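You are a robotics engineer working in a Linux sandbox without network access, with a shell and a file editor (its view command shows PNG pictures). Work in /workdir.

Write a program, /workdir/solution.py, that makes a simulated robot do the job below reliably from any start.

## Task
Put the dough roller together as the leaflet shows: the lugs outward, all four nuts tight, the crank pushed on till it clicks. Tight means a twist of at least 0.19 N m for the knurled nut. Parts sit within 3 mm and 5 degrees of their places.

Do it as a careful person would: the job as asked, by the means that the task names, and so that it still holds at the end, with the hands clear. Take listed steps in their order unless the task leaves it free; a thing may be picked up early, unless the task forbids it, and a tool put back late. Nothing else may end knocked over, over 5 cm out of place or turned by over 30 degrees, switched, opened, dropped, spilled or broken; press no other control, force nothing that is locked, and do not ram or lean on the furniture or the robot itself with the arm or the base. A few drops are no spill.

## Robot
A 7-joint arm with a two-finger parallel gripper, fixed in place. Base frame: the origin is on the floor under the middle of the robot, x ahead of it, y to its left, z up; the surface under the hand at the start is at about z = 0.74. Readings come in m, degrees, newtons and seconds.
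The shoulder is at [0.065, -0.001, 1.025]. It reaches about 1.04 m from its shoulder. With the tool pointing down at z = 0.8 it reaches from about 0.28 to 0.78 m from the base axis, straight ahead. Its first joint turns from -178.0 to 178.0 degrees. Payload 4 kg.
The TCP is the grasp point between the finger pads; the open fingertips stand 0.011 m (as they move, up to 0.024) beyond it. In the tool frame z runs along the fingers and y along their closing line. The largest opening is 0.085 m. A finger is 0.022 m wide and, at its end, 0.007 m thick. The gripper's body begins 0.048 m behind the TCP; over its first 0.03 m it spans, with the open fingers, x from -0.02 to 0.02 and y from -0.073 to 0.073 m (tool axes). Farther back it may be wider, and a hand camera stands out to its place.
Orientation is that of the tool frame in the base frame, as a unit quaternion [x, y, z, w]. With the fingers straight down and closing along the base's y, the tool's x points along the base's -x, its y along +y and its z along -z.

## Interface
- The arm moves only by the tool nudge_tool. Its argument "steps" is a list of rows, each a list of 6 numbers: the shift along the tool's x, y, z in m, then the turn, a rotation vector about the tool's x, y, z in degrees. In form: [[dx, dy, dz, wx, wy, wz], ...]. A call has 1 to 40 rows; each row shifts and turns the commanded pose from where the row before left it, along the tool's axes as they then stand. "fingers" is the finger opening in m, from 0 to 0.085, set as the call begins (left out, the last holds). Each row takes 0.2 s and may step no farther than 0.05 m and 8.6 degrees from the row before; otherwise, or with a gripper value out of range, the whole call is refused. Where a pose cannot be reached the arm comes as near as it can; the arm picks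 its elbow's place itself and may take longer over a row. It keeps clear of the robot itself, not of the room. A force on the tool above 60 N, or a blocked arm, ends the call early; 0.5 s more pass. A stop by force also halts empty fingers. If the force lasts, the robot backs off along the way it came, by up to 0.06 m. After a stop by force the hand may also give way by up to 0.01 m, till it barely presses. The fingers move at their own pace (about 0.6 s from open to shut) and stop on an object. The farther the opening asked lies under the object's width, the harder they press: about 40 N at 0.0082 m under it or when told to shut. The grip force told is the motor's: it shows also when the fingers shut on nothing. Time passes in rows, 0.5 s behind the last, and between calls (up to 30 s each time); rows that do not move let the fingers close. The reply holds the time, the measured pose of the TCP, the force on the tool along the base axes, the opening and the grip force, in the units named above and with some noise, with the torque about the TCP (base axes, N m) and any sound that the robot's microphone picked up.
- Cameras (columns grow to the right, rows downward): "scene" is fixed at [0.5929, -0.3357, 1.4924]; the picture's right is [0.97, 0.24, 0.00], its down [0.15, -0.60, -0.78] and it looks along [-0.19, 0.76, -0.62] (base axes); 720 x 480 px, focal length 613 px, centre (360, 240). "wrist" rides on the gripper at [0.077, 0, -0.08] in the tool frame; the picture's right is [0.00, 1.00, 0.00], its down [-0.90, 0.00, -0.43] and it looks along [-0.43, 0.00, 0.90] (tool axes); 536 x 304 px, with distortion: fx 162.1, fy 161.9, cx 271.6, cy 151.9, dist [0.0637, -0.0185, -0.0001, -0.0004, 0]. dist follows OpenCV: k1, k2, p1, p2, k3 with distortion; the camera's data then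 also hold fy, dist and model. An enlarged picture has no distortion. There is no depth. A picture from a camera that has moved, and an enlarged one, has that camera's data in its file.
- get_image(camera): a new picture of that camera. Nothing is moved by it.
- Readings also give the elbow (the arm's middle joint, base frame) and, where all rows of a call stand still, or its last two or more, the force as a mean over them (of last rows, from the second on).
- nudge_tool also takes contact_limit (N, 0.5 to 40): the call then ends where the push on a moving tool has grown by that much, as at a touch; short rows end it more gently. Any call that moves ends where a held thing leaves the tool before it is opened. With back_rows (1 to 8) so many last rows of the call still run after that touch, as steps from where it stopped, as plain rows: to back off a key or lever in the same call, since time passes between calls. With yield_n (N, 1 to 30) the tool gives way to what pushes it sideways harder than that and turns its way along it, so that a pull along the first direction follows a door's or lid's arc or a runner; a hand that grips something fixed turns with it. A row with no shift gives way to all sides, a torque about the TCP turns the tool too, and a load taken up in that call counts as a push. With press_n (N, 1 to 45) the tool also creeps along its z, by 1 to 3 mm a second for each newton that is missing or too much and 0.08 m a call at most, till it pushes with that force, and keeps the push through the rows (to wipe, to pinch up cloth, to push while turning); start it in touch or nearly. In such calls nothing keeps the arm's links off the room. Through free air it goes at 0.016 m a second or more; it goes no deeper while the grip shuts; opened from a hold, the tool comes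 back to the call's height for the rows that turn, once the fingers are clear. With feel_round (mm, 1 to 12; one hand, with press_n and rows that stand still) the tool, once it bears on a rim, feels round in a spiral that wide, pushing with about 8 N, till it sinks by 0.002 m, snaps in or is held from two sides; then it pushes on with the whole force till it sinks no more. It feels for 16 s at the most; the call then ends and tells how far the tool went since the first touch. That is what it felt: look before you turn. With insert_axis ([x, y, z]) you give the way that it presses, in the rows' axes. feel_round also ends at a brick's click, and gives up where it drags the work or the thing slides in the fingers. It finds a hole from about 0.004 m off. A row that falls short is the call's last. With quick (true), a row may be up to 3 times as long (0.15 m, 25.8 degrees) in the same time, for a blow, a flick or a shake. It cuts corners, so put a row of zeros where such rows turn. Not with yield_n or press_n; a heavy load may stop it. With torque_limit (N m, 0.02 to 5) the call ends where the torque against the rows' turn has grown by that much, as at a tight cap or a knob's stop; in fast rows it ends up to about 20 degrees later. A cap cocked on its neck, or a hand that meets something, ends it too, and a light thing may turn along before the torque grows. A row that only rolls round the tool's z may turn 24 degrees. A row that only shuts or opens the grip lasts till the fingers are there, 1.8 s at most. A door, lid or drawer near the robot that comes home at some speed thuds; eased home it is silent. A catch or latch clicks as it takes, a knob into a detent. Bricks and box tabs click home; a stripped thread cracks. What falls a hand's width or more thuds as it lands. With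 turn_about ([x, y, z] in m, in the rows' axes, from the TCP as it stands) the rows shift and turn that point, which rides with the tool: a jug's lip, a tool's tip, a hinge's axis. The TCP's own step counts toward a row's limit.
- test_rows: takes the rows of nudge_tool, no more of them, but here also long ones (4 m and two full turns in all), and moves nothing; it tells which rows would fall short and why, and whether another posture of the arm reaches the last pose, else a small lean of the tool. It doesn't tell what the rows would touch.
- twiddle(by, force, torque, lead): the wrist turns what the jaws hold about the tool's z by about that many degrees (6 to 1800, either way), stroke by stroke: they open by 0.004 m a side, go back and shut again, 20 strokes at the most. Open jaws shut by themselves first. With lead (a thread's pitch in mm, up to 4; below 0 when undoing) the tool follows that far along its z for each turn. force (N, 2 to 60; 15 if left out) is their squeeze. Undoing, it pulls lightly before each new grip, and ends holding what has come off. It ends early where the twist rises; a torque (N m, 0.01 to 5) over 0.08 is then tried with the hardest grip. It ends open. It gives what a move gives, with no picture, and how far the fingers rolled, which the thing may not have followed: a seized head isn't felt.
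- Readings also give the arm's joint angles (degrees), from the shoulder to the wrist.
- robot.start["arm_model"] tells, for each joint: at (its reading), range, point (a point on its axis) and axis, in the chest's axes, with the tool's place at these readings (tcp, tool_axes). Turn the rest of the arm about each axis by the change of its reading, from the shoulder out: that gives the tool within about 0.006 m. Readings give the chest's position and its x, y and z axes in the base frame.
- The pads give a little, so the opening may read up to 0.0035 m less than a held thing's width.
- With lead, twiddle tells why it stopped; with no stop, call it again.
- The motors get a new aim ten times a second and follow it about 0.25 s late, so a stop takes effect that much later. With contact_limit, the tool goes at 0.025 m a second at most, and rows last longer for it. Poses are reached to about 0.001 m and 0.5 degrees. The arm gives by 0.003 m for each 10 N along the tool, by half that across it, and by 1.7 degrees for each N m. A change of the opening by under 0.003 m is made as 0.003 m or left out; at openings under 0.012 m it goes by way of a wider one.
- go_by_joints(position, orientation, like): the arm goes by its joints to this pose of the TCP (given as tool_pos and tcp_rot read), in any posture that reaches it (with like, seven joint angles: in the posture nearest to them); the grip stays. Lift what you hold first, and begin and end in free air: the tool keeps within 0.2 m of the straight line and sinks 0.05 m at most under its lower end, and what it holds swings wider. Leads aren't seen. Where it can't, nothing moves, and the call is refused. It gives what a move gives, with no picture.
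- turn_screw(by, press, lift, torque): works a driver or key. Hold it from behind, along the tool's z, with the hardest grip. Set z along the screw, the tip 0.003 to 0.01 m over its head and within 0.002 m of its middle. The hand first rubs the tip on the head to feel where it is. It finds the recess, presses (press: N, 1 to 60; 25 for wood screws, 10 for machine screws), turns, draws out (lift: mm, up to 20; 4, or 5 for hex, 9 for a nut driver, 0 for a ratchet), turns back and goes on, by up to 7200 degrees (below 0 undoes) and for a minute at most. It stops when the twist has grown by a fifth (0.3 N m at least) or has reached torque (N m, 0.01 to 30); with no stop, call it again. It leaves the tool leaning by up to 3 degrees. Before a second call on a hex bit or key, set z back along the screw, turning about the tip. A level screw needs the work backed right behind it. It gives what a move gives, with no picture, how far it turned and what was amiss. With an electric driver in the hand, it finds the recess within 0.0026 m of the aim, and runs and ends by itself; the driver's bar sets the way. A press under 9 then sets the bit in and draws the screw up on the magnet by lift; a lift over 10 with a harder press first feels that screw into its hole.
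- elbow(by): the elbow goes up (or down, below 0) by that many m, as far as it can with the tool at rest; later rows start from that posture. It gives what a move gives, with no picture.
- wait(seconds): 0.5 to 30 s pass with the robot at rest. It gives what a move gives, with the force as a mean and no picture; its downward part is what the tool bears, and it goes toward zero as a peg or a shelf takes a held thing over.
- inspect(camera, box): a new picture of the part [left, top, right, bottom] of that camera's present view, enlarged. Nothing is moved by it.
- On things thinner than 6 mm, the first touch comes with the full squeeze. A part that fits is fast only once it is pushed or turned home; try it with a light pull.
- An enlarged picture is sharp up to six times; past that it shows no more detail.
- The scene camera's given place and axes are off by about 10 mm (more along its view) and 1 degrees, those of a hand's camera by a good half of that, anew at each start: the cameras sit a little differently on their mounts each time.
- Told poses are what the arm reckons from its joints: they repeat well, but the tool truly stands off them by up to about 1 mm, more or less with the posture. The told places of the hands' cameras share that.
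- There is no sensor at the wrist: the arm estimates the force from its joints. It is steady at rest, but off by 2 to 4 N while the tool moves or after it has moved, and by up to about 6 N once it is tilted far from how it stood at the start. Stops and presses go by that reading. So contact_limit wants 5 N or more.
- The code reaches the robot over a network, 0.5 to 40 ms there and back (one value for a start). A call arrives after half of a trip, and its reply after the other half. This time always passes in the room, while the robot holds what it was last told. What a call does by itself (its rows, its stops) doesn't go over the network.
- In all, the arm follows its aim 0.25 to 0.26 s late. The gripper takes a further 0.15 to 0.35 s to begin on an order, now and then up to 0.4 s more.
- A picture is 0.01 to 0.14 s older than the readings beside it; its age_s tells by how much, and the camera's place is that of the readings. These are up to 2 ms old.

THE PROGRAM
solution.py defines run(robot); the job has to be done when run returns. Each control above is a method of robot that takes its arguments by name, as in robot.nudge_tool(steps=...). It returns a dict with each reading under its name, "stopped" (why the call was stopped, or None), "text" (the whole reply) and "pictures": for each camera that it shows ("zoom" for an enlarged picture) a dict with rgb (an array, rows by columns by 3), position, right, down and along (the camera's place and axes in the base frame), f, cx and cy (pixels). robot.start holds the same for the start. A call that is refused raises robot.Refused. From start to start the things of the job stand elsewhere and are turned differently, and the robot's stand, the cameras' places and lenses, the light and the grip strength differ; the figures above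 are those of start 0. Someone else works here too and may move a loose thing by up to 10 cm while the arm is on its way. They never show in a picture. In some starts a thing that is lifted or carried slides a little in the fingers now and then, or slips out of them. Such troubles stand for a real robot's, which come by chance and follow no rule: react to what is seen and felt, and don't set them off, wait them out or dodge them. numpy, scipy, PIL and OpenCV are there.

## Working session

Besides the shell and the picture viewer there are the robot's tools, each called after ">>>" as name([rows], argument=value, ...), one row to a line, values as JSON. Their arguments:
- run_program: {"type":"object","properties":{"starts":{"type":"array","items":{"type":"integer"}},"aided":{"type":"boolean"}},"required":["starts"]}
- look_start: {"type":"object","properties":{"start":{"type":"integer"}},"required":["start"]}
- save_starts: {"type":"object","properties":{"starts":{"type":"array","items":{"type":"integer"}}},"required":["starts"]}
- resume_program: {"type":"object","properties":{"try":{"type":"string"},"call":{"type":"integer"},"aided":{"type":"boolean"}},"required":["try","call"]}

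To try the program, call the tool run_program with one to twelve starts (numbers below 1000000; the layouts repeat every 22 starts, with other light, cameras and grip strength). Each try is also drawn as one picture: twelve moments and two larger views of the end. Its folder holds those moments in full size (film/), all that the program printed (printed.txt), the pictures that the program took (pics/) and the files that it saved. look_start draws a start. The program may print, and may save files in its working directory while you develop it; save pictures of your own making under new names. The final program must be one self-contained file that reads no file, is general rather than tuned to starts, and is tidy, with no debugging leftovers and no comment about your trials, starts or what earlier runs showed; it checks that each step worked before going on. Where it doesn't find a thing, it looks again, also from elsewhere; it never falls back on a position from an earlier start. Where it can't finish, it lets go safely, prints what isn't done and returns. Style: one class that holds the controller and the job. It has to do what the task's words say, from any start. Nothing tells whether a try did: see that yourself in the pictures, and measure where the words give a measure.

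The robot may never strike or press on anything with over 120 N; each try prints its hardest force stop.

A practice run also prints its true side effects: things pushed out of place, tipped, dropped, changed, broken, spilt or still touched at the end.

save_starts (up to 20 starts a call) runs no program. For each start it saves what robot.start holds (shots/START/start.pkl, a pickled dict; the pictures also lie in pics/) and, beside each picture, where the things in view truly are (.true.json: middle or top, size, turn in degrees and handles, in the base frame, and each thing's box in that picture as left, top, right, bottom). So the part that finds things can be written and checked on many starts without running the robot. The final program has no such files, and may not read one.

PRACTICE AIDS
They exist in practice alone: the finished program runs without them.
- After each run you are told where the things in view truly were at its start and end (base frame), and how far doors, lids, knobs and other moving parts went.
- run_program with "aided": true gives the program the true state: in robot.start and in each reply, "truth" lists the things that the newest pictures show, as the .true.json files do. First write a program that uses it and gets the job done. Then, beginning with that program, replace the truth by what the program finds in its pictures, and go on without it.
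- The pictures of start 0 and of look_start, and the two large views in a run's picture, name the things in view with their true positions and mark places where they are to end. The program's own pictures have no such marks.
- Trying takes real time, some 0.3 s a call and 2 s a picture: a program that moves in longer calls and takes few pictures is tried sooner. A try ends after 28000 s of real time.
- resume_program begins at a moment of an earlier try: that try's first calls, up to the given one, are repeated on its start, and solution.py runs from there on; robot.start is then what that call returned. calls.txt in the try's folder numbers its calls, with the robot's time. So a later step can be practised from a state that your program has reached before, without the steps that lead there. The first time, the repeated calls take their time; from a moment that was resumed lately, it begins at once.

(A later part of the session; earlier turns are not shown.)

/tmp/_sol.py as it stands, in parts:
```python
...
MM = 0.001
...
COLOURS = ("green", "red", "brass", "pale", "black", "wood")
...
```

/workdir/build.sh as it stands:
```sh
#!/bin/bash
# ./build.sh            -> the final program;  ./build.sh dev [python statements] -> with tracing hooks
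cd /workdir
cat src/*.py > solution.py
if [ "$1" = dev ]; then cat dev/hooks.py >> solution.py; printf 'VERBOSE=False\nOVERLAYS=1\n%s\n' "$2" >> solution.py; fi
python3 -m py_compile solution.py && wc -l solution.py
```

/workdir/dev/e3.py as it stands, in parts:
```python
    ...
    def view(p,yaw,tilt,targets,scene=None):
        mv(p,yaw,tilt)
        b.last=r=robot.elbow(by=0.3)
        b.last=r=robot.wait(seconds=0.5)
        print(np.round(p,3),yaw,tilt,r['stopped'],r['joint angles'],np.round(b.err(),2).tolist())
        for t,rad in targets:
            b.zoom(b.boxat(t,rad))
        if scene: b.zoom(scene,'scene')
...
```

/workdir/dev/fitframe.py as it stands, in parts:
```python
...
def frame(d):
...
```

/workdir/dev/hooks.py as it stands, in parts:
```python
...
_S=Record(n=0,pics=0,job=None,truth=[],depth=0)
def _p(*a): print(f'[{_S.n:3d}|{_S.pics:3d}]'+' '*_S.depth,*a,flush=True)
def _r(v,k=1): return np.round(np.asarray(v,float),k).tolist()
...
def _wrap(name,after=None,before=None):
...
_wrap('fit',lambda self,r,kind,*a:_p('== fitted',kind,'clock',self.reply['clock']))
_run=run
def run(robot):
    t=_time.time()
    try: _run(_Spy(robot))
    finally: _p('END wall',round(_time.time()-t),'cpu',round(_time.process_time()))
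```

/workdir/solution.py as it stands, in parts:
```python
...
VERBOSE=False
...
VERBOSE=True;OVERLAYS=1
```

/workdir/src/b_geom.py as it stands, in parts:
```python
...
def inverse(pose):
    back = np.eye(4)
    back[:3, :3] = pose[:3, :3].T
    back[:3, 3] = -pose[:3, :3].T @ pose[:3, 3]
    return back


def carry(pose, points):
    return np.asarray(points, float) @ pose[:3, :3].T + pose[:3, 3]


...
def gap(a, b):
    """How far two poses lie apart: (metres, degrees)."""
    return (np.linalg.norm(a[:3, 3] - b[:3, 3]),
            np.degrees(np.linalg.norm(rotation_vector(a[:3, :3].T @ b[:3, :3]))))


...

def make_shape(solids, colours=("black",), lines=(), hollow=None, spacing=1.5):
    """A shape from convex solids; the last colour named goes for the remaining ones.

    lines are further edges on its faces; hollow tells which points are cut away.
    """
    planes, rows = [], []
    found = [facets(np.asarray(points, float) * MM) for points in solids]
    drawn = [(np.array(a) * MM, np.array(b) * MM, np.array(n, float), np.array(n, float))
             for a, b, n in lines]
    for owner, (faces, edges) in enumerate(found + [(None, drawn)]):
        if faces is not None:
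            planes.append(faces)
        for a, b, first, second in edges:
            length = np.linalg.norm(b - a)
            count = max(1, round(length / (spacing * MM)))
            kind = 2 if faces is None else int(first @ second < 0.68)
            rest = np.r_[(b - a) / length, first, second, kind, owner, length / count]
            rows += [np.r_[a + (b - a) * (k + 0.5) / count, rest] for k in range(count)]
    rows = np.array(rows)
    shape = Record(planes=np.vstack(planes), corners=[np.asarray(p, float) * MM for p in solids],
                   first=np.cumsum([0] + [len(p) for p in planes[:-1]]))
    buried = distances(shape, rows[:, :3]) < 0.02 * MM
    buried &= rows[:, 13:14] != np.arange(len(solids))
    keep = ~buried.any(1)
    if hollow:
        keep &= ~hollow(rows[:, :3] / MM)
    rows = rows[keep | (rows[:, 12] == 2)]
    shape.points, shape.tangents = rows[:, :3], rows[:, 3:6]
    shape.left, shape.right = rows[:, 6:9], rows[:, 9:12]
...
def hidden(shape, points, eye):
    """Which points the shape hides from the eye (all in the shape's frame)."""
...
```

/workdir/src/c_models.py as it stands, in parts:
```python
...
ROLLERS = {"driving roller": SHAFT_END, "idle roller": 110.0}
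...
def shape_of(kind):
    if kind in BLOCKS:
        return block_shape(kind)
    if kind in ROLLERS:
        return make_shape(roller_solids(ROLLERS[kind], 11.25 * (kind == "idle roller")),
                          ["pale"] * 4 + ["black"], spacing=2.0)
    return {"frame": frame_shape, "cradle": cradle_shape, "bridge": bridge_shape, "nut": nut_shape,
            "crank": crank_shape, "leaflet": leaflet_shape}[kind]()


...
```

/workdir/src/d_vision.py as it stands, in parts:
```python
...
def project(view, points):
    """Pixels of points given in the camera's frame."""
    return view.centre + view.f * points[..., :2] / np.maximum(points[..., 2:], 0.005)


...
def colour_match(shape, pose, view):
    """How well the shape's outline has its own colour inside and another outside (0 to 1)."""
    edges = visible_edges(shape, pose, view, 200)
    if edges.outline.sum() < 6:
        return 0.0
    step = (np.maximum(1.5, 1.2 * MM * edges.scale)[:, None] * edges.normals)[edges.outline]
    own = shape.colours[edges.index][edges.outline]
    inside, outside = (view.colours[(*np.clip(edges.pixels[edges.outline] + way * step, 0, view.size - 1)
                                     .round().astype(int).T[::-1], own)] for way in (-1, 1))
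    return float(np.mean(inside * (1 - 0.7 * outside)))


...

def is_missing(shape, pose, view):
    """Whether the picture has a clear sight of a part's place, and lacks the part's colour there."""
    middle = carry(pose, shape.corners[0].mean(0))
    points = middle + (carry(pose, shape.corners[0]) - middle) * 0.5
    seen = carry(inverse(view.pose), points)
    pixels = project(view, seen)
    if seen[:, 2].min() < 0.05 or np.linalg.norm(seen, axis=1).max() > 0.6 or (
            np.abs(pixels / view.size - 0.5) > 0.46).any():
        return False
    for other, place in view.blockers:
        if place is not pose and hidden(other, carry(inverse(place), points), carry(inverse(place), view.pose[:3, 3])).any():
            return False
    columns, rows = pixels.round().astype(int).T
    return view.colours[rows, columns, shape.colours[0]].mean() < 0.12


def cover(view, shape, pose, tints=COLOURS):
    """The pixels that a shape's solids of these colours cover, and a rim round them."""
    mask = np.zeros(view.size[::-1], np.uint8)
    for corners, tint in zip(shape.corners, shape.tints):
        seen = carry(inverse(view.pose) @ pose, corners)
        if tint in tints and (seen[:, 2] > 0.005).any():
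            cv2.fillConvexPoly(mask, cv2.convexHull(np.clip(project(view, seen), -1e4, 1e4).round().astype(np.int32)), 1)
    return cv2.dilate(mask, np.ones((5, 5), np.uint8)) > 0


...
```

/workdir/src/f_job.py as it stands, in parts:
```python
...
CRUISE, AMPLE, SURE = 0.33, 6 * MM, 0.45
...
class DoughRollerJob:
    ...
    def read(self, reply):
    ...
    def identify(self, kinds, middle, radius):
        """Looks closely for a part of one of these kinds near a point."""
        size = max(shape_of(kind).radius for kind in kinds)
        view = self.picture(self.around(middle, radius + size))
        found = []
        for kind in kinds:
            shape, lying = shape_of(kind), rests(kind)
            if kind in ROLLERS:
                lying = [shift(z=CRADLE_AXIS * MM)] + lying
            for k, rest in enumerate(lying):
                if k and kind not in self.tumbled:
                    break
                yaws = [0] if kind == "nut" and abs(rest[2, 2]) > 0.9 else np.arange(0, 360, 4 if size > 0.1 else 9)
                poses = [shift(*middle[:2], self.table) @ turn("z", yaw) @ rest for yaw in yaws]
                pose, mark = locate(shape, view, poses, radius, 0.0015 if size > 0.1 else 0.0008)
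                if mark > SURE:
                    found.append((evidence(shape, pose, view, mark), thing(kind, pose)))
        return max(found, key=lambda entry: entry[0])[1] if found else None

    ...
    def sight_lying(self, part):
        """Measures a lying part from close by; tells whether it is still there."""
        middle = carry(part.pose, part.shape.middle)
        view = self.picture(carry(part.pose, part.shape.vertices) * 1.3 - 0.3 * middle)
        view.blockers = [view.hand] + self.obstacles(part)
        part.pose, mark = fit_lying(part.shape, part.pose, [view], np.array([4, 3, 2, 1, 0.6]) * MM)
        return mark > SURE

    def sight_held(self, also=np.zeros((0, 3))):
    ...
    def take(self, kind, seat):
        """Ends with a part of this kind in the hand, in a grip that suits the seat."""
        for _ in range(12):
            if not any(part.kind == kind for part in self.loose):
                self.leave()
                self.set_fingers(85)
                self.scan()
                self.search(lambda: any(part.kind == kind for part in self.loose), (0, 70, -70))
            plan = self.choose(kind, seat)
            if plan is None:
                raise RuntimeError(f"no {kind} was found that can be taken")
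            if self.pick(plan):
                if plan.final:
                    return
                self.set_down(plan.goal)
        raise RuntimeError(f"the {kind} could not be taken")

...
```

View /workdir/dev/m.png

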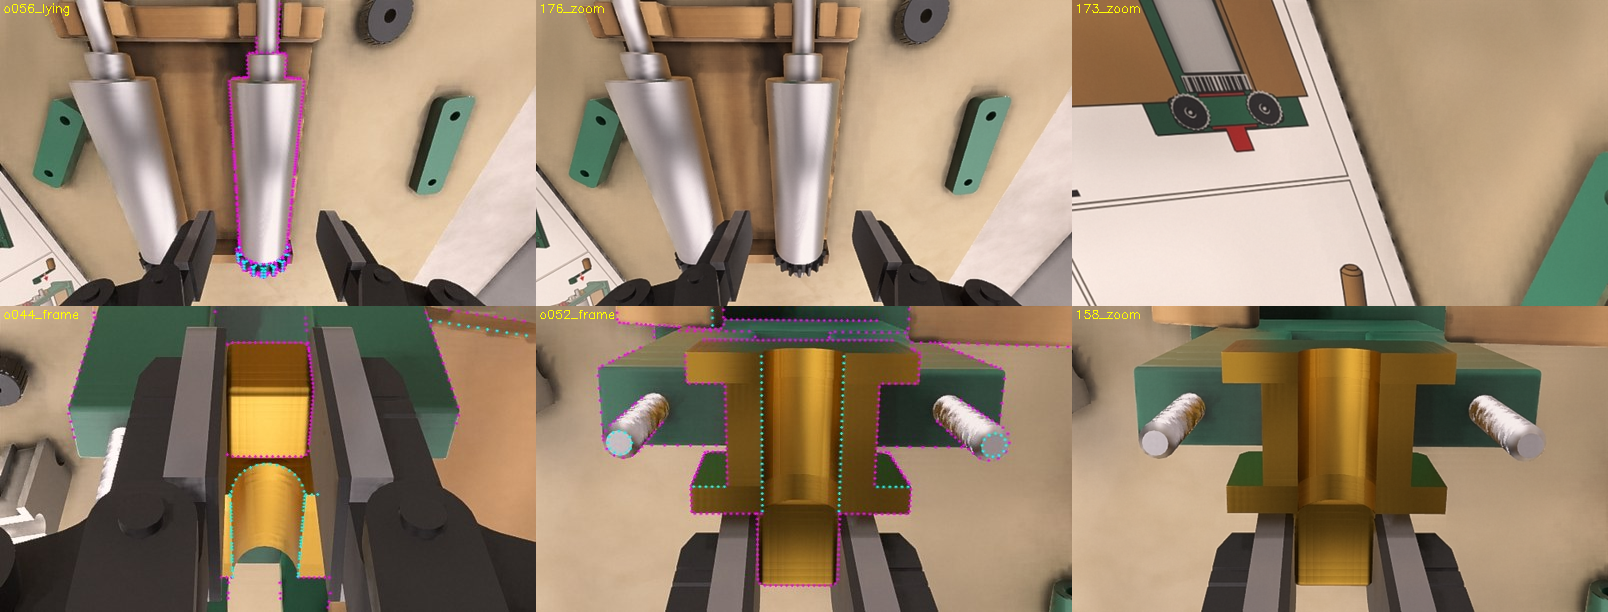

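```bash
cd /workdir && python3 - <<'E'
s=open('src/d_vision.py').read()
s=s.replace('''    step = (np.maximum(1.5, 1.2 * MM * edges.scale)[:, None] * edges.normals)[edges.outline]
''','''    step = (np.maximum(1.5, shape.inset * edges.scale)[:, None] * edges.normals)[edges.outline]
''')
a=s.index("def is_missing("); b=s.index("def cover(")
s=s[:a]+'''def colour_at(view, points, colours, but=None):
    """The share of these colours at these points; None if the picture has no clear sight of them all."""
    seen = carry(inverse(view.pose), points)
    pixels = project(view, seen)
    if seen[:, 2].min() < 0.05 or (np.abs(pixels / view.size - 0.5) > 0.48).any():
        return None
    for other, place in view.blockers:
        back = inverse(place)
        if place is not but and hidden(other, carry(back, points), carry(back, view.pose[:3, 3])).any():
            return None
    columns, rows = pixels.round().astype(int).T
    return sum(view.colours[rows, columns, COLOURS.index(colour)].mean() for colour in colours)


def is_missing(shape, pose, view):
    """Whether the picture has a clear sight of a part's place, and lacks the part's colour there."""
    corners = carry(pose, shape.corners[0])
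    middle = corners.mean(0)
    share = colour_at(view, middle + (corners - middle) * 0.5, shape.tints[:1], pose)
    return share is not None and share < 0.12 and np.linalg.norm(middle - view.pose[:3, 3]) < 0.6


def roller_kind(pose, view):
    """Tells the rollers apart by the long shaft end; None if its place is out of sight."""
    points = np.array([(x, y, 0) for x in range(116, 146, 3) for y in (-2, 0, 2)]) * MM
    share = colour_at(view, carry(pose, points), ("pale", "black"))
    return None if share is None else "driving roller" if share > 0.4 else "idle roller"


'''+s[b:]
open('src/d_vision.py','w').write(s)
s=open('src/b_geom.py').read()
s=s.replace("hollow=None, spacing=1.5):","hollow=None, spacing=1.5, inset=1.2):")
s=s.replace('''hollow tells which points are cut away.
''','''hollow tells which points are cut away; inset is how far
    inside its outline it shows its own colour.
''')
s=s.replace("first=np.cumsum([0] + [len(p) for p in planes[:-1]]))","first=np.cumsum([0] + [len(p) for p in planes[:-1]]), inset=inset * MM)")
open('src/b_geom.py','w').write(s)
s=open('src/c_models.py').read()
s=s.replace('["pale"] * 4 + ["black"], spacing=2.0)','["pale"] * 4 + ["black"], spacing=2.0, inset=6.0)')
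open('src/c_models.py','w').write(s)
s=open('src/f_job.py').read()
s=s.replace("                if mark > SURE:\n","                if mark > SURE and (kind not in ROLLERS or kind == roller_kind(pose, view)):\n")
s=s.replace("        return mark > SURE\n","        return mark > 0.3\n")
s=s.replace("(0, 70, -70))","(0, 80))")
s=s.replace('''                raise RuntimeError(f"no {kind} was found that can be taken")''','''                raise LookupError(f"no {kind} was found that can be taken")''')
open('src/f_job.py','w').write(s)
s=open('dev/hooks.py').read()
s=s.replace("_run=run\n",'''_S.states={}
def _pic(self,view,points=None):
    _S.states[_S.pics]=dict(pose=view.pose,tool=view.tool,opening=round(self.held.width if self.held else self.reply['opening']/MM),table_colour=self.table_colour,table=self.table,
        fixed=[(t.kind,t.pose) for t in self.fixed],loose=[(t.kind,t.pose) for t in self.loose],held=self.held and (self.held.kind,self.held.grip.pose,self.held.width))
_wrap('picture',_pic)
_wrap('identify',lambda self,r,*a:_S.states[_S.pics].update(call=('identify',a)))
_wrap('sight_lying',None,lambda self,part:setattr(_S,'pre',(part.kind,part.pose)))
_wrap('sight_lying',lambda self,r,part:_S.states[_S.pics].update(call=('lying',_S.pre)))
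_wrap('move',lambda self,r,poses,*a,**k:VERBOSE and len(a) and a[0]==0.002 and _p('  miss',_r(self.frame.pose[:3,:3].T@(self.tool[:3,3]-poses[-1][:3,3])*1000,2),round(gap(self.tool,poses[-1])[1],2)))
_run=run
''')
s=s.replace("    finally: _p('END","    finally: _pickle.dump(_S.states,open('states.pkl','wb')); _p('END")
open('dev/hooks.py','w').write(s)
E
./build.sh dev 'VERBOSE=True;OVERLAYS=1'
```

```text
1551 solution.py
```

>>> run_program(starts=[0], aided=true)

```text
start 0: the program ran to its end; ended at 1519 s after 491 calls; force stops 0; side effects: none; picture: runs/010_start0/film.png
truly, at the start (base frame, m): brass bush middle [0.563, 0.406, 0.75], turned 95.0 degrees; brass bush middle [0.557, 0.205, 0.75], turned 8.0 degrees; spacer block middle [0.369, 0.274, 0.763], turned -120.0 degrees; spacer block middle [0.744, 0.236, 0.763], turned -78.0 degrees; pressure block middle [0.545, 0.551, 0.75], turned -15.0 degrees; pressure block middle [0.622, 0.45, 0.75], turned 163.0 degrees; driving roller middle [0.141, 0.631, 0.774], turned -135.0 degrees; idle roller middle [0.192, 0.708, 0.774], turned -135.0 degrees; bearing bridge middle [0.035, 0.529, 0.746], turned -127.0 degrees; bearing bridge middle [0.26, 0.752, 0.746], turned -173.0 degrees; knurled nut middle [0.232, 0.379, 0.748], turned 83.0 degrees; knurled nut middle [0.149, 0.52, 0.748], turned 146.0 degrees; knurled nut middle [0.316, 0.332, 0.748], turned 157.0 degrees; knurled nut middle [0.208, 0.481, 0.748], turned 118.0 degrees; crank middle [0.693, 0.392, 0.752], turned 45.0 degrees; roller cradle middle [0.159, 0.675, 0.758], turned -45.0 degrees
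truly, at the end (base frame, m): brass bush middle [0.457, 0.378, 0.82], turned -45.0 degrees; spacer block middle [0.456, 0.378, 0.853], turned -45.0 degrees; pressure block middle [0.457, 0.378, 0.886], turned -45.0 degrees; pressure block middle [0.307, 0.528, 0.886], turned 135.0 degrees; driving roller middle [0.395, 0.441, 0.829], turned -135.0 degrees; idle roller middle [0.382, 0.452, 0.875], turned -135.0 degrees; bearing bridge middle [0.313, 0.522, 0.902], turned 135.0 degrees; bearing bridge middle [0.45, 0.384, 0.902], turned 135.0 degrees; knurled nut middle [0.43, 0.363, 0.919], turned -167.0 degrees; knurled nut middle [0.334, 0.542, 0.916], turned -63.0 degrees; knurled nut middle [0.471, 0.404, 0.916], turned -67.0 degrees; knurled nut middle [0.293, 0.501, 0.92], turned 104.0 degrees; crank middle [0.509, 0.333, 0.797], turned 45.0 degrees
 [3.1, 1.2, 0.0] T [-0.14, 0.6, -0.03] op 0.0241 39.9 j [38.0, 44.0, 0.0, 80.0, -5.0, 57.0, -80.0] | 
[476|111]    . nudge_tool 1 {} t 1504.2 F [3.5, 0.7, 0.8] T [-0.21, 0.63, -0.03] op 0.0241 39.5 j [38.0, 44.0, 0.0, 80.0, -5.0, 57.0, -80.0] | 
[477|111]    . nudge_tool 1 {} t 1504.9 F [3.3, 1.0, 0.6] T [-0.12, 0.59, -0.08] op 0.0241 39.4 j [38.0, 44.0, 0.0, 80.0, -5.0, 57.0, -80.0] | 
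[478|111]    . nudge_tool 1 {} t 1505.6 F [3.0, 0.0, 0.8] T [-0.14, 0.53, -0.07] op 0.0241 39.6 j [38.0, 44.0, 0.0, 80.0, -5.0, 57.0, -80.0] | 
[479|111]    . nudge_tool 1 {} t 1506.3 F [4.1, -0.7, 0.7] T [-0.06, 0.53, -0.04] op 0.0241 39.9 j [38.0, 44.0, 0.0, 80.0, -5.0, 57.0, -80.0] | 
[480|111]    . nudge_tool 1 {} t 1507.0 F [4.9, 0.2, 0.9] T [-0.25, 0.53, -0.06] op 0.0241 40.0 j [38.0, 44.0, 0.0, 80.0, -5.0, 57.0, -80.0] | heard: snap
[481|111]    . nudge_tool 1 {} t 1507.7 F [4.6, -1.1, 1.4] T [-0.22, 0.58, 0.01] op 0.0241 40.1 j [39.0, 44.0, 0.0, 80.0, -5.0, 57.0, -80.0] | 
[482|111]    . nudge_tool 1 {} t 1508.5 F [6.0, -1.9, 1.4] T [-0.2, 0.55, 0.01] op 0.0241 39.0 j [39.0, 44.0, 0.0, 80.0, -5.0, 57.0, -81.0] | 
[483|111]    . nudge_tool 1 {} t 1509.2 F [5.9, -2.9, 1.4] T [-0.23, 0.53, 0.02] op 0.0241 40.0 j [39.0, 44.0, 1.0, 80.0, -5.0, 57.0, -81.0] | 
[484|111]    . nudge_tool 1 {} t 1509.9 F [7.5, -2.3, 1.1] T [-0.24, 0.52, 0.01] op 0.0241 39.9 j [39.0, 43.0, 1.0, 80.0, -5.0, 57.0, -81.0] | 
[485|111]    . nudge_tool 1 {} t 1510.6 F [7.7, -3.6, 1.3] T [-0.22, 0.53, 0.02] op 0.0241 39.7 j [39.0, 43.0, 1.0, 80.0, -5.0, 57.0, -81.0] | 
[486|111]    . nudge_tool 1 {} t 1511.3 F [9.2, -4.3, 1.2] T [-0.23, 0.51, 0.02] op 0.0241 40.0 j [39.0, 43.0, 1.0, 80.0, -5.0, 57.0, -81.0] | 
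[487|111]    . nudge_tool 1 {} t 1512.0 F [9.0, -5.4, 1.1] T [-0.25, 0.47, 0.03] op 0.0241 39.8 j [39.0, 43.0, 1.0, 80.0, -5.0, 57.0, -81.0] | 
[488|111]    . nudge_tool 1 {'fingers': 0.03} t 1513.6 F [2.8, 1.0, 1.2] T [-0.16, 0.45, -0.09] op 0.0296 0.1 j [39.0, 43.0, 1.0, 80.0, -5.0, 57.0, -81.0] | 
[489|111]    . nudge_tool 6 {} t 1515.3 F [1.4, 0.5, 0.5] T [-0.16, 0.28, -0.19] op 0.0296 0.1 j [39.0, 40.0, 1.0, 76.0, -5.0, 65.0, -81.0] | 
[489|111] == fitted crank clock 1515.3
[490|111]    . nudge_tool 1 {} t 1516.0 F [1.4, 1.8, -0.5] T [-0.34, 0.37, -0.08] op 0.0296 0.0 j [38.0, 40.0, 1.0, 76.0, -5.0, 64.0, -81.0] | 
[491|111]    . nudge_tool 11 {} t 1518.7 F [1.2, 0.8, 0.1] T [-0.08, 0.15, -0.19] op 0.0296 0.0 j [38.0, 34.0, 2.0, 54.0, -5.0, 92.0, -82.0] | 
[491|111] END wall 1077 cpu 50
```

```bash
cd /workdir; ls runs; grep -n -i "twiddle" runs/010_start0/printed.txt | cut -c1-400 | head -60
```

```text
002_start0
003_start0
004_start0
005_start2
006_start2
007_start0
008_start0
009_start0
010_start0
453:[350| 93]    . twiddle 0 {'by': 1440.0, 'force': 15.0, 'torque': 0.3, 'lead': 1.0} t 711.9 F [2.4, 0.4, 0.2] T [-0.11, 0.32, -0.09] op 0.0381 0.1 j [74.0, 46.0, 26.0, 57.0, -18.0, 80.0, -163.0] | fingers rolled: 890.0 / strokes: 6
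454:[351| 93]    . twiddle 0 {'by': 1440.0, 'force': 15.0, 'torque': 0.3, 'lead': 1.0} t 784.5 F [1.7, 0.8, -0.8] T [-0.28, 0.27, -0.06] op 0.0385 0.0 j [74.0, 47.0, 25.0, 57.0, -18.0, 80.0, -164.0] | fingers rolled: 900.0 / strokes: 6
455:[352| 93]    . twiddle 0 {'by': 1440.0, 'force': 15.0, 'torque': 0.3, 'lead': 1.0} t 846.9 F [1.9, 1.0, -0.2] T [-0.21, 0.32, 0.0] op 0.0385 0.1 j [71.0, 47.0, 20.0, 56.0, -14.0, 80.0, -143.0] | fingers rolled: 518.0 / strokes: 6 / stopped: the twist at the wrist rose to the torque asked for
456:[353| 93]    . twiddle 0 {'by': 1440.0, 'force': 15.0, 'torque': 0.3, 'lead': 1.0} t 867.6 F [0.8, 0.9, 0.9] T [-0.11, 0.18, -0.16] op 0.0381 0.0 j [56.0, 48.0, -18.0, 55.0, 13.0, 80.0, 13.0] | fingers rolled: 2.0 / strokes: 2 / stopped: the twist at the wrist rose to the torque asked for
457:[354| 93]    . twiddle 0 {'by': 1440.0, 'force': 15.0, 'torque': 0.3, 'lead': 1.0} t 879.1 F [0.9, 1.9, 0.5] T [-0.27, 0.15, -0.11] op 0.0381 0.0 j [56.0, 48.0, -17.0, 55.0, 12.0, 80.0, 9.0] | fingers rolled: 1.0 / strokes: 2 / stopped: the twist at the wrist rose to the torque asked for
458:[355| 93]    . twiddle 0 {'by': 1440.0, 'force': 15.0, 'torque': 0.3, 'lead': 1.0} t 890.5 F [2.5, 1.7, 0.6] T [-0.26, 0.32, -0.2] op 0.0381 0.1 j [56.0, 48.0, -16.0, 55.0, 12.0, 80.0, 6.0] | fingers rolled: 1.0 / strokes: 2 / stopped: the twist at the wrist rose to the torque asked for
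459:[356| 93]    . twiddle 0 {'by': 1440.0, 'force': 15.0, 'torque': 0.3, 'lead': 1.0} t 902.2 F [0.3, -0.8, -1.4] T [0.14, 0.06, -0.16] op 0.0381 0.0 j [57.0, 48.0, -15.0, 55.0, 11.0, 80.0, 3.0] | fingers rolled: 1.0 / strokes: 2 / stopped: the twist at the wrist rose to the torque asked for
460:[357| 93]    . twiddle 0 {'by': 1440.0, 'force': 15.0, 'torque': 0.3, 'lead': 1.0} t 913.6 F [2.7, 1.6, 0.8] T [-0.37, 0.41, -0.11] op 0.0385 0.0 j [57.0, 48.0, -15.0, 55.0, 11.0, 80.0, 2.0] | fingers rolled: 1.0 / strokes: 2 / stopped: the twist at the wrist rose to the torque asked for
494:[381| 97]    . twiddle 0 {'by': 1440.0, 'force': 15.0, 'torque': 0.3, 'lead': 1.0} t 1010.7 F [0.8, 0.2, 1.5] T [-0.08, 0.2, -0.08] op 0.0 32.0 j [59.0, 37.0, -12.0, 72.0, 8.0, 71.0, -11.0] | fingers rolled: 720.0 / strokes: 5 / stopped: the grip shut on nothing
495:[382| 97]    . twiddle 0 {'by': 1440.0, 'force': 15.0, 'torque': 0.3, 'lead': 1.0} t 1012.7 F [0.6, 0.3, 1.5] T [-0.1, 0.17, -0.09] op 0.0 32.0 j [59.0, 37.0, -12.0, 72.0, 8.0, 71.0, -11.0] | fingers rolled: 0.0 / strokes: 0 / stopped: the jaws are shut, and hold nothing
496:[383| 97]    . twiddle 0 {'by': 1440.0, 'force': 15.0, 'torque': 0.3, 'lead': 1.0} t 1014.7 F [0.7, 0.2, 1.5] T [-0.09, 0.18, -0.09] op 0.0 32.5 j [59.0, 37.0, -12.0, 72.0, 8.0, 71.0, -11.0] | fingers rolled: 0.0 / strokes: 0 / stopped: the jaws are shut, and hold nothing
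497:[384| 97]    . twiddle 0 {'by': 1440.0, 'force': 15.0, 'torque': 0.3, 'lead': 1.0} t 1016.7 F [0.6, 0.5, 1.5] T [-0.12, 0.17, -0.08] op 0.0 32.2 j [59.0, 37.0, -12.0, 72.0, 8.0, 71.0, -11.0] | fingers rolled: 0.0 / strokes: 0 / stopped: the jaws are shut, and hold nothing
498:[385| 97]    . twiddle 0 {'by': 1440.0, 'force': 15.0, 'torque': 0.3, 'lead': 1.0} t 1018.8 F [0.8, 0.2, 1.4] T [-0.09, 0.19, -0.08] op 0.0 32.2 j [59.0, 37.0, -12.0, 72.0, 8.0, 71.0, -11.0] | fingers rolled: 0.0 / strokes: 0 / stopped: the jaws are shut, and hold nothing
499:[386| 97]    . twiddle 0 {'by': 1440.0, 'force': 15.0, 'torque': 0.3, 'lead': 1.0} t 1020.8 F [0.8, 0.2, 1.5] T [-0.09, 0.19, -0.08] op 0.0 32.5 j [59.0, 37.0, -12.0, 72.0, 8.0, 71.0, -11.0] | fingers rolled: 0.0 / strokes: 0 / stopped: the jaws are shut, and hold nothing
500:[387| 97]    . twiddle 0 {'by': 1440.0, 'force': 15.0, 'torque': 0.3, 'lead': 1.0} t 1022.8 F [0.7, 0.3, 1.5] T [-0.09, 0.18, -0.08] op 0.0 31.6 j [59.0, 37.0, -12.0, 72.0, 8.0, 71.0, -11.0] | fingers rolled: 0.0 / strokes: 0 / stopped: the jaws are shut, and hold nothing
501:[388| 97]    . twiddle 0 {'by': 1440.0, 'force': 15.0, 'torque': 0.3, 'lead': 1.0} t 1024.8 F [0.7, 0.4, 1.6] T [-0.12, 0.18, -0.08] op 0.0 32.5 j [59.0, 37.0, -12.0, 72.0, 8.0, 71.0, -11.0] | fingers rolled: 0.0 / strokes: 0 / stopped: the jaws are shut, and hold nothing
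531:[410|101]    . twiddle 0 {'by': 1440.0, 'force': 15.0, 'torque': 0.3, 'lead': 1.0} t 1121.3 F [1.6, -0.6, 0.5] T [-0.03, 0.27, -0.1] op 0.0389 0.0 j [74.0, 40.0, 53.0, 81.0, -31.0, 74.0, -175.0] | fingers rolled: 920.0 / strokes: 6
532:[411|101]    . twiddle 0 {'by': 1440.0, 'force': 15.0, 'torque': 0.3, 'lead': 1.0} t 1152.4 F [1.0, -0.5, 0.7] T [0.04, 0.15, -0.08] op 0.0 31.8 j [52.0, 32.0, 11.0, 80.0, -6.0, 68.0, -39.0] | fingers rolled: 21.0 / strokes: 1 / stopped: the grip shut on nothing
533:[412|101]    . twiddle 0 {'by': 1440.0, 'force': 15.0, 'torque': 0.3, 'lead': 1.0} t 1154.4 F [0.8, -0.5, 0.7] T [0.05, 0.15, -0.08] op 0.0 32.7 j [52.0, 32.0, 11.0, 80.0, -6.0, 68.0, -39.0] | fingers rolled: 0.0 / strokes: 0 / stopped: the jaws are shut, and hold nothing
534:[413|101]    . twiddle 0 {'by': 1440.0, 'force': 15.0, 'torque': 0.3, 'lead': 1.0} t 1156.4 F [0.9, -0.5, 0.4] T [0.05, 0.16, -0.08] op 0.0 32.4 j [52.0, 32.0, 11.0, 80.0, -6.0, 68.0, -39.0] | fingers rolled: 0.0 / strokes: 0 / stopped: the jaws are shut, and hold nothing
535:[414|101]    . twiddle 0 {'by': 1440.0, 'force': 15.0, 'torque': 0.3, 'lead': 1.0} t 1158.4 F [0.9, -0.5, 0.8] T [0.04, 0.16, -0.08] op 0.0 32.1 j [52.0, 32.0, 11.0, 80.0, -6.0, 68.0, -39.0] | fingers rolled: 0.0 / strokes: 0 / stopped: the jaws are shut, and hold nothing
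536:[415|101]    . twiddle 0 {'by': 1440.0, 'force': 15.0, 'torque': 0.3, 'lead': 1.0} t 1160.4 F [0.7, -0.7, 0.7] T [0.07, 0.14, -0.08] op 0.0 32.5 j [52.0, 32.0, 11.0, 80.0, -6.0, 68.0, -39.0] | fingers rolled: 0.0 / strokes: 0 / stopped: the jaws are shut, and hold nothing
537:[416|101]    . twiddle 0 {'by': 1440.0, 'force': 15.0, 'torque': 0.3, 'lead': 1.0} t 1162.5 F [0.7, -0.5, 0.6] T [0.05, 0.12, -0.09] op 0.0 32.1 j [52.0, 32.0, 11.0, 80.0, -6.0, 68.0, -39.0] | fingers rolled: 0.0 / strokes: 0 / stopped: the jaws are shut, and hold nothing
538:[417|101]    . twiddle 0 {'by': 1440.0, 'force': 15.0, 'torque': 0.3, 'lead': 1.0} t 1164.5 F [0.9, -0.4, 0.6] T [0.03, 0.15, -0.08] op 0.0 32.3 j [52.0, 32.0, 11.0, 80.0, -6.0, 68.0, -39.0] | fingers rolled: 0.0 / strokes: 0 / stopped: the jaws are shut, and hold nothing
572:[441|105]    . twiddle 0 {'by': 1440.0, 'force': 15.0, 'torque': 0.3, 'lead': 1.0} t 1264.4 F [2.4, 1.0, 0.5] T [-0.21, 0.35, -0.08] op 0.0385 0.0 j [60.0, 43.0, 32.0, 67.0, -22.0, 76.0, -166.0] | fingers rolled: 900.0 / strokes: 6
573:[442|105]    . twiddle 0 {'by': 1440.0, 'force': 15.0, 'torque': 0.3, 'lead': 1.0} t 1336.8 F [2.5, 1.3, -0.6] T [-0.28, 0.38, -0.03] op 0.0385 0.0 j [59.0, 43.0, 31.0, 66.0, -21.0, 77.0, -166.0] | fingers rolled: 900.0 / strokes: 6
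574:[443|105]    . twiddle 0 {'by': 1440.0, 'force': 15.0, 'torque': 0.3, 'lead': 1.0} t 1392.2 F [2.4, 1.1, -0.7] T [-0.2, 0.37, -0.09] op 0.0381 0.0 j [58.0, 42.0, 28.0, 66.0, -19.0, 76.0, -156.0] | fingers rolled: 520.0 / strokes: 5 / stopped: the twist at the wrist rose to the torque asked for
575:[444|105]    . twiddle 0 {'by': 1440.0, 'force': 15.0, 'torque': 0.3, 'lead': 1.0} t 1413.4 F [1.8, 1.9, 1.5] T [-0.34, 0.3, -0.09] op 0.0381 0.0 j [38.0, 42.0, -12.0, 64.0, 9.0, 75.0, -0.0] | fingers rolled: 1.0 / strokes: 2 / stopped: the twist at the wrist rose to the torque asked for
576:[445|105]    . twiddle 0 {'by': 1440.0, 'force': 15.0, 'torque': 0.3, 'lead': 1.0} t 1425.5 F [-0.2, -0.2, -0.2] T [0.01, 0.03, -0.02] op 0.0381 0.1 j [39.0, 42.0, -12.0, 64.0, 8.0, 75.0, -3.0] | fingers rolled: 1.0 / strokes: 2 / stopped: the twist at the wrist rose to the torque asked for
577:[446|105]    . twiddle 0 {'by': 1440.0, 'force': 15.0, 'torque': 0.3, 'lead': 1.0} t 1437.0 F [1.7, 1.8, 0.2] T [-0.21, 0.32, -0.04] op 0.0381 0.2 j [39.0, 42.0, -11.0, 64.0, 7.0, 75.0, -8.0] | fingers rolled: 2.0 / strokes: 2 / stopped: the twist at the wrist rose to the torque asked for
578:[447|105]    . twiddle 0 {'by': 1440.0, 'force': 15.0, 'torque': 0.3, 'lead': 1.0} t 1448.7 F [1.3, 1.6, -0.5] T [-0.17, 0.24, -0.04] op 0.0381 0.0 j [40.0, 42.0, -10.0, 64.0, 7.0, 75.0, -10.0] | fingers rolled: 1.0 / strokes: 2 / stopped: the twist at the wrist rose to the torque asked for
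579:[448|105]    . twiddle 0 {'by': 1440.0, 'force': 15.0, 'torque': 0.3, 'lead': 1.0} t 1460.4 F [3.5, 0.7, 0.4] T [-0.18, 0.58, -0.08] op 0.0381 0.1 j [40.0, 42.0, -9.0, 65.0, 6.0, 74.0, -13.0] | fingers rolled: 1.0 / strokes: 2 / stopped: the twist at the wrist rose to the torque asked for
```

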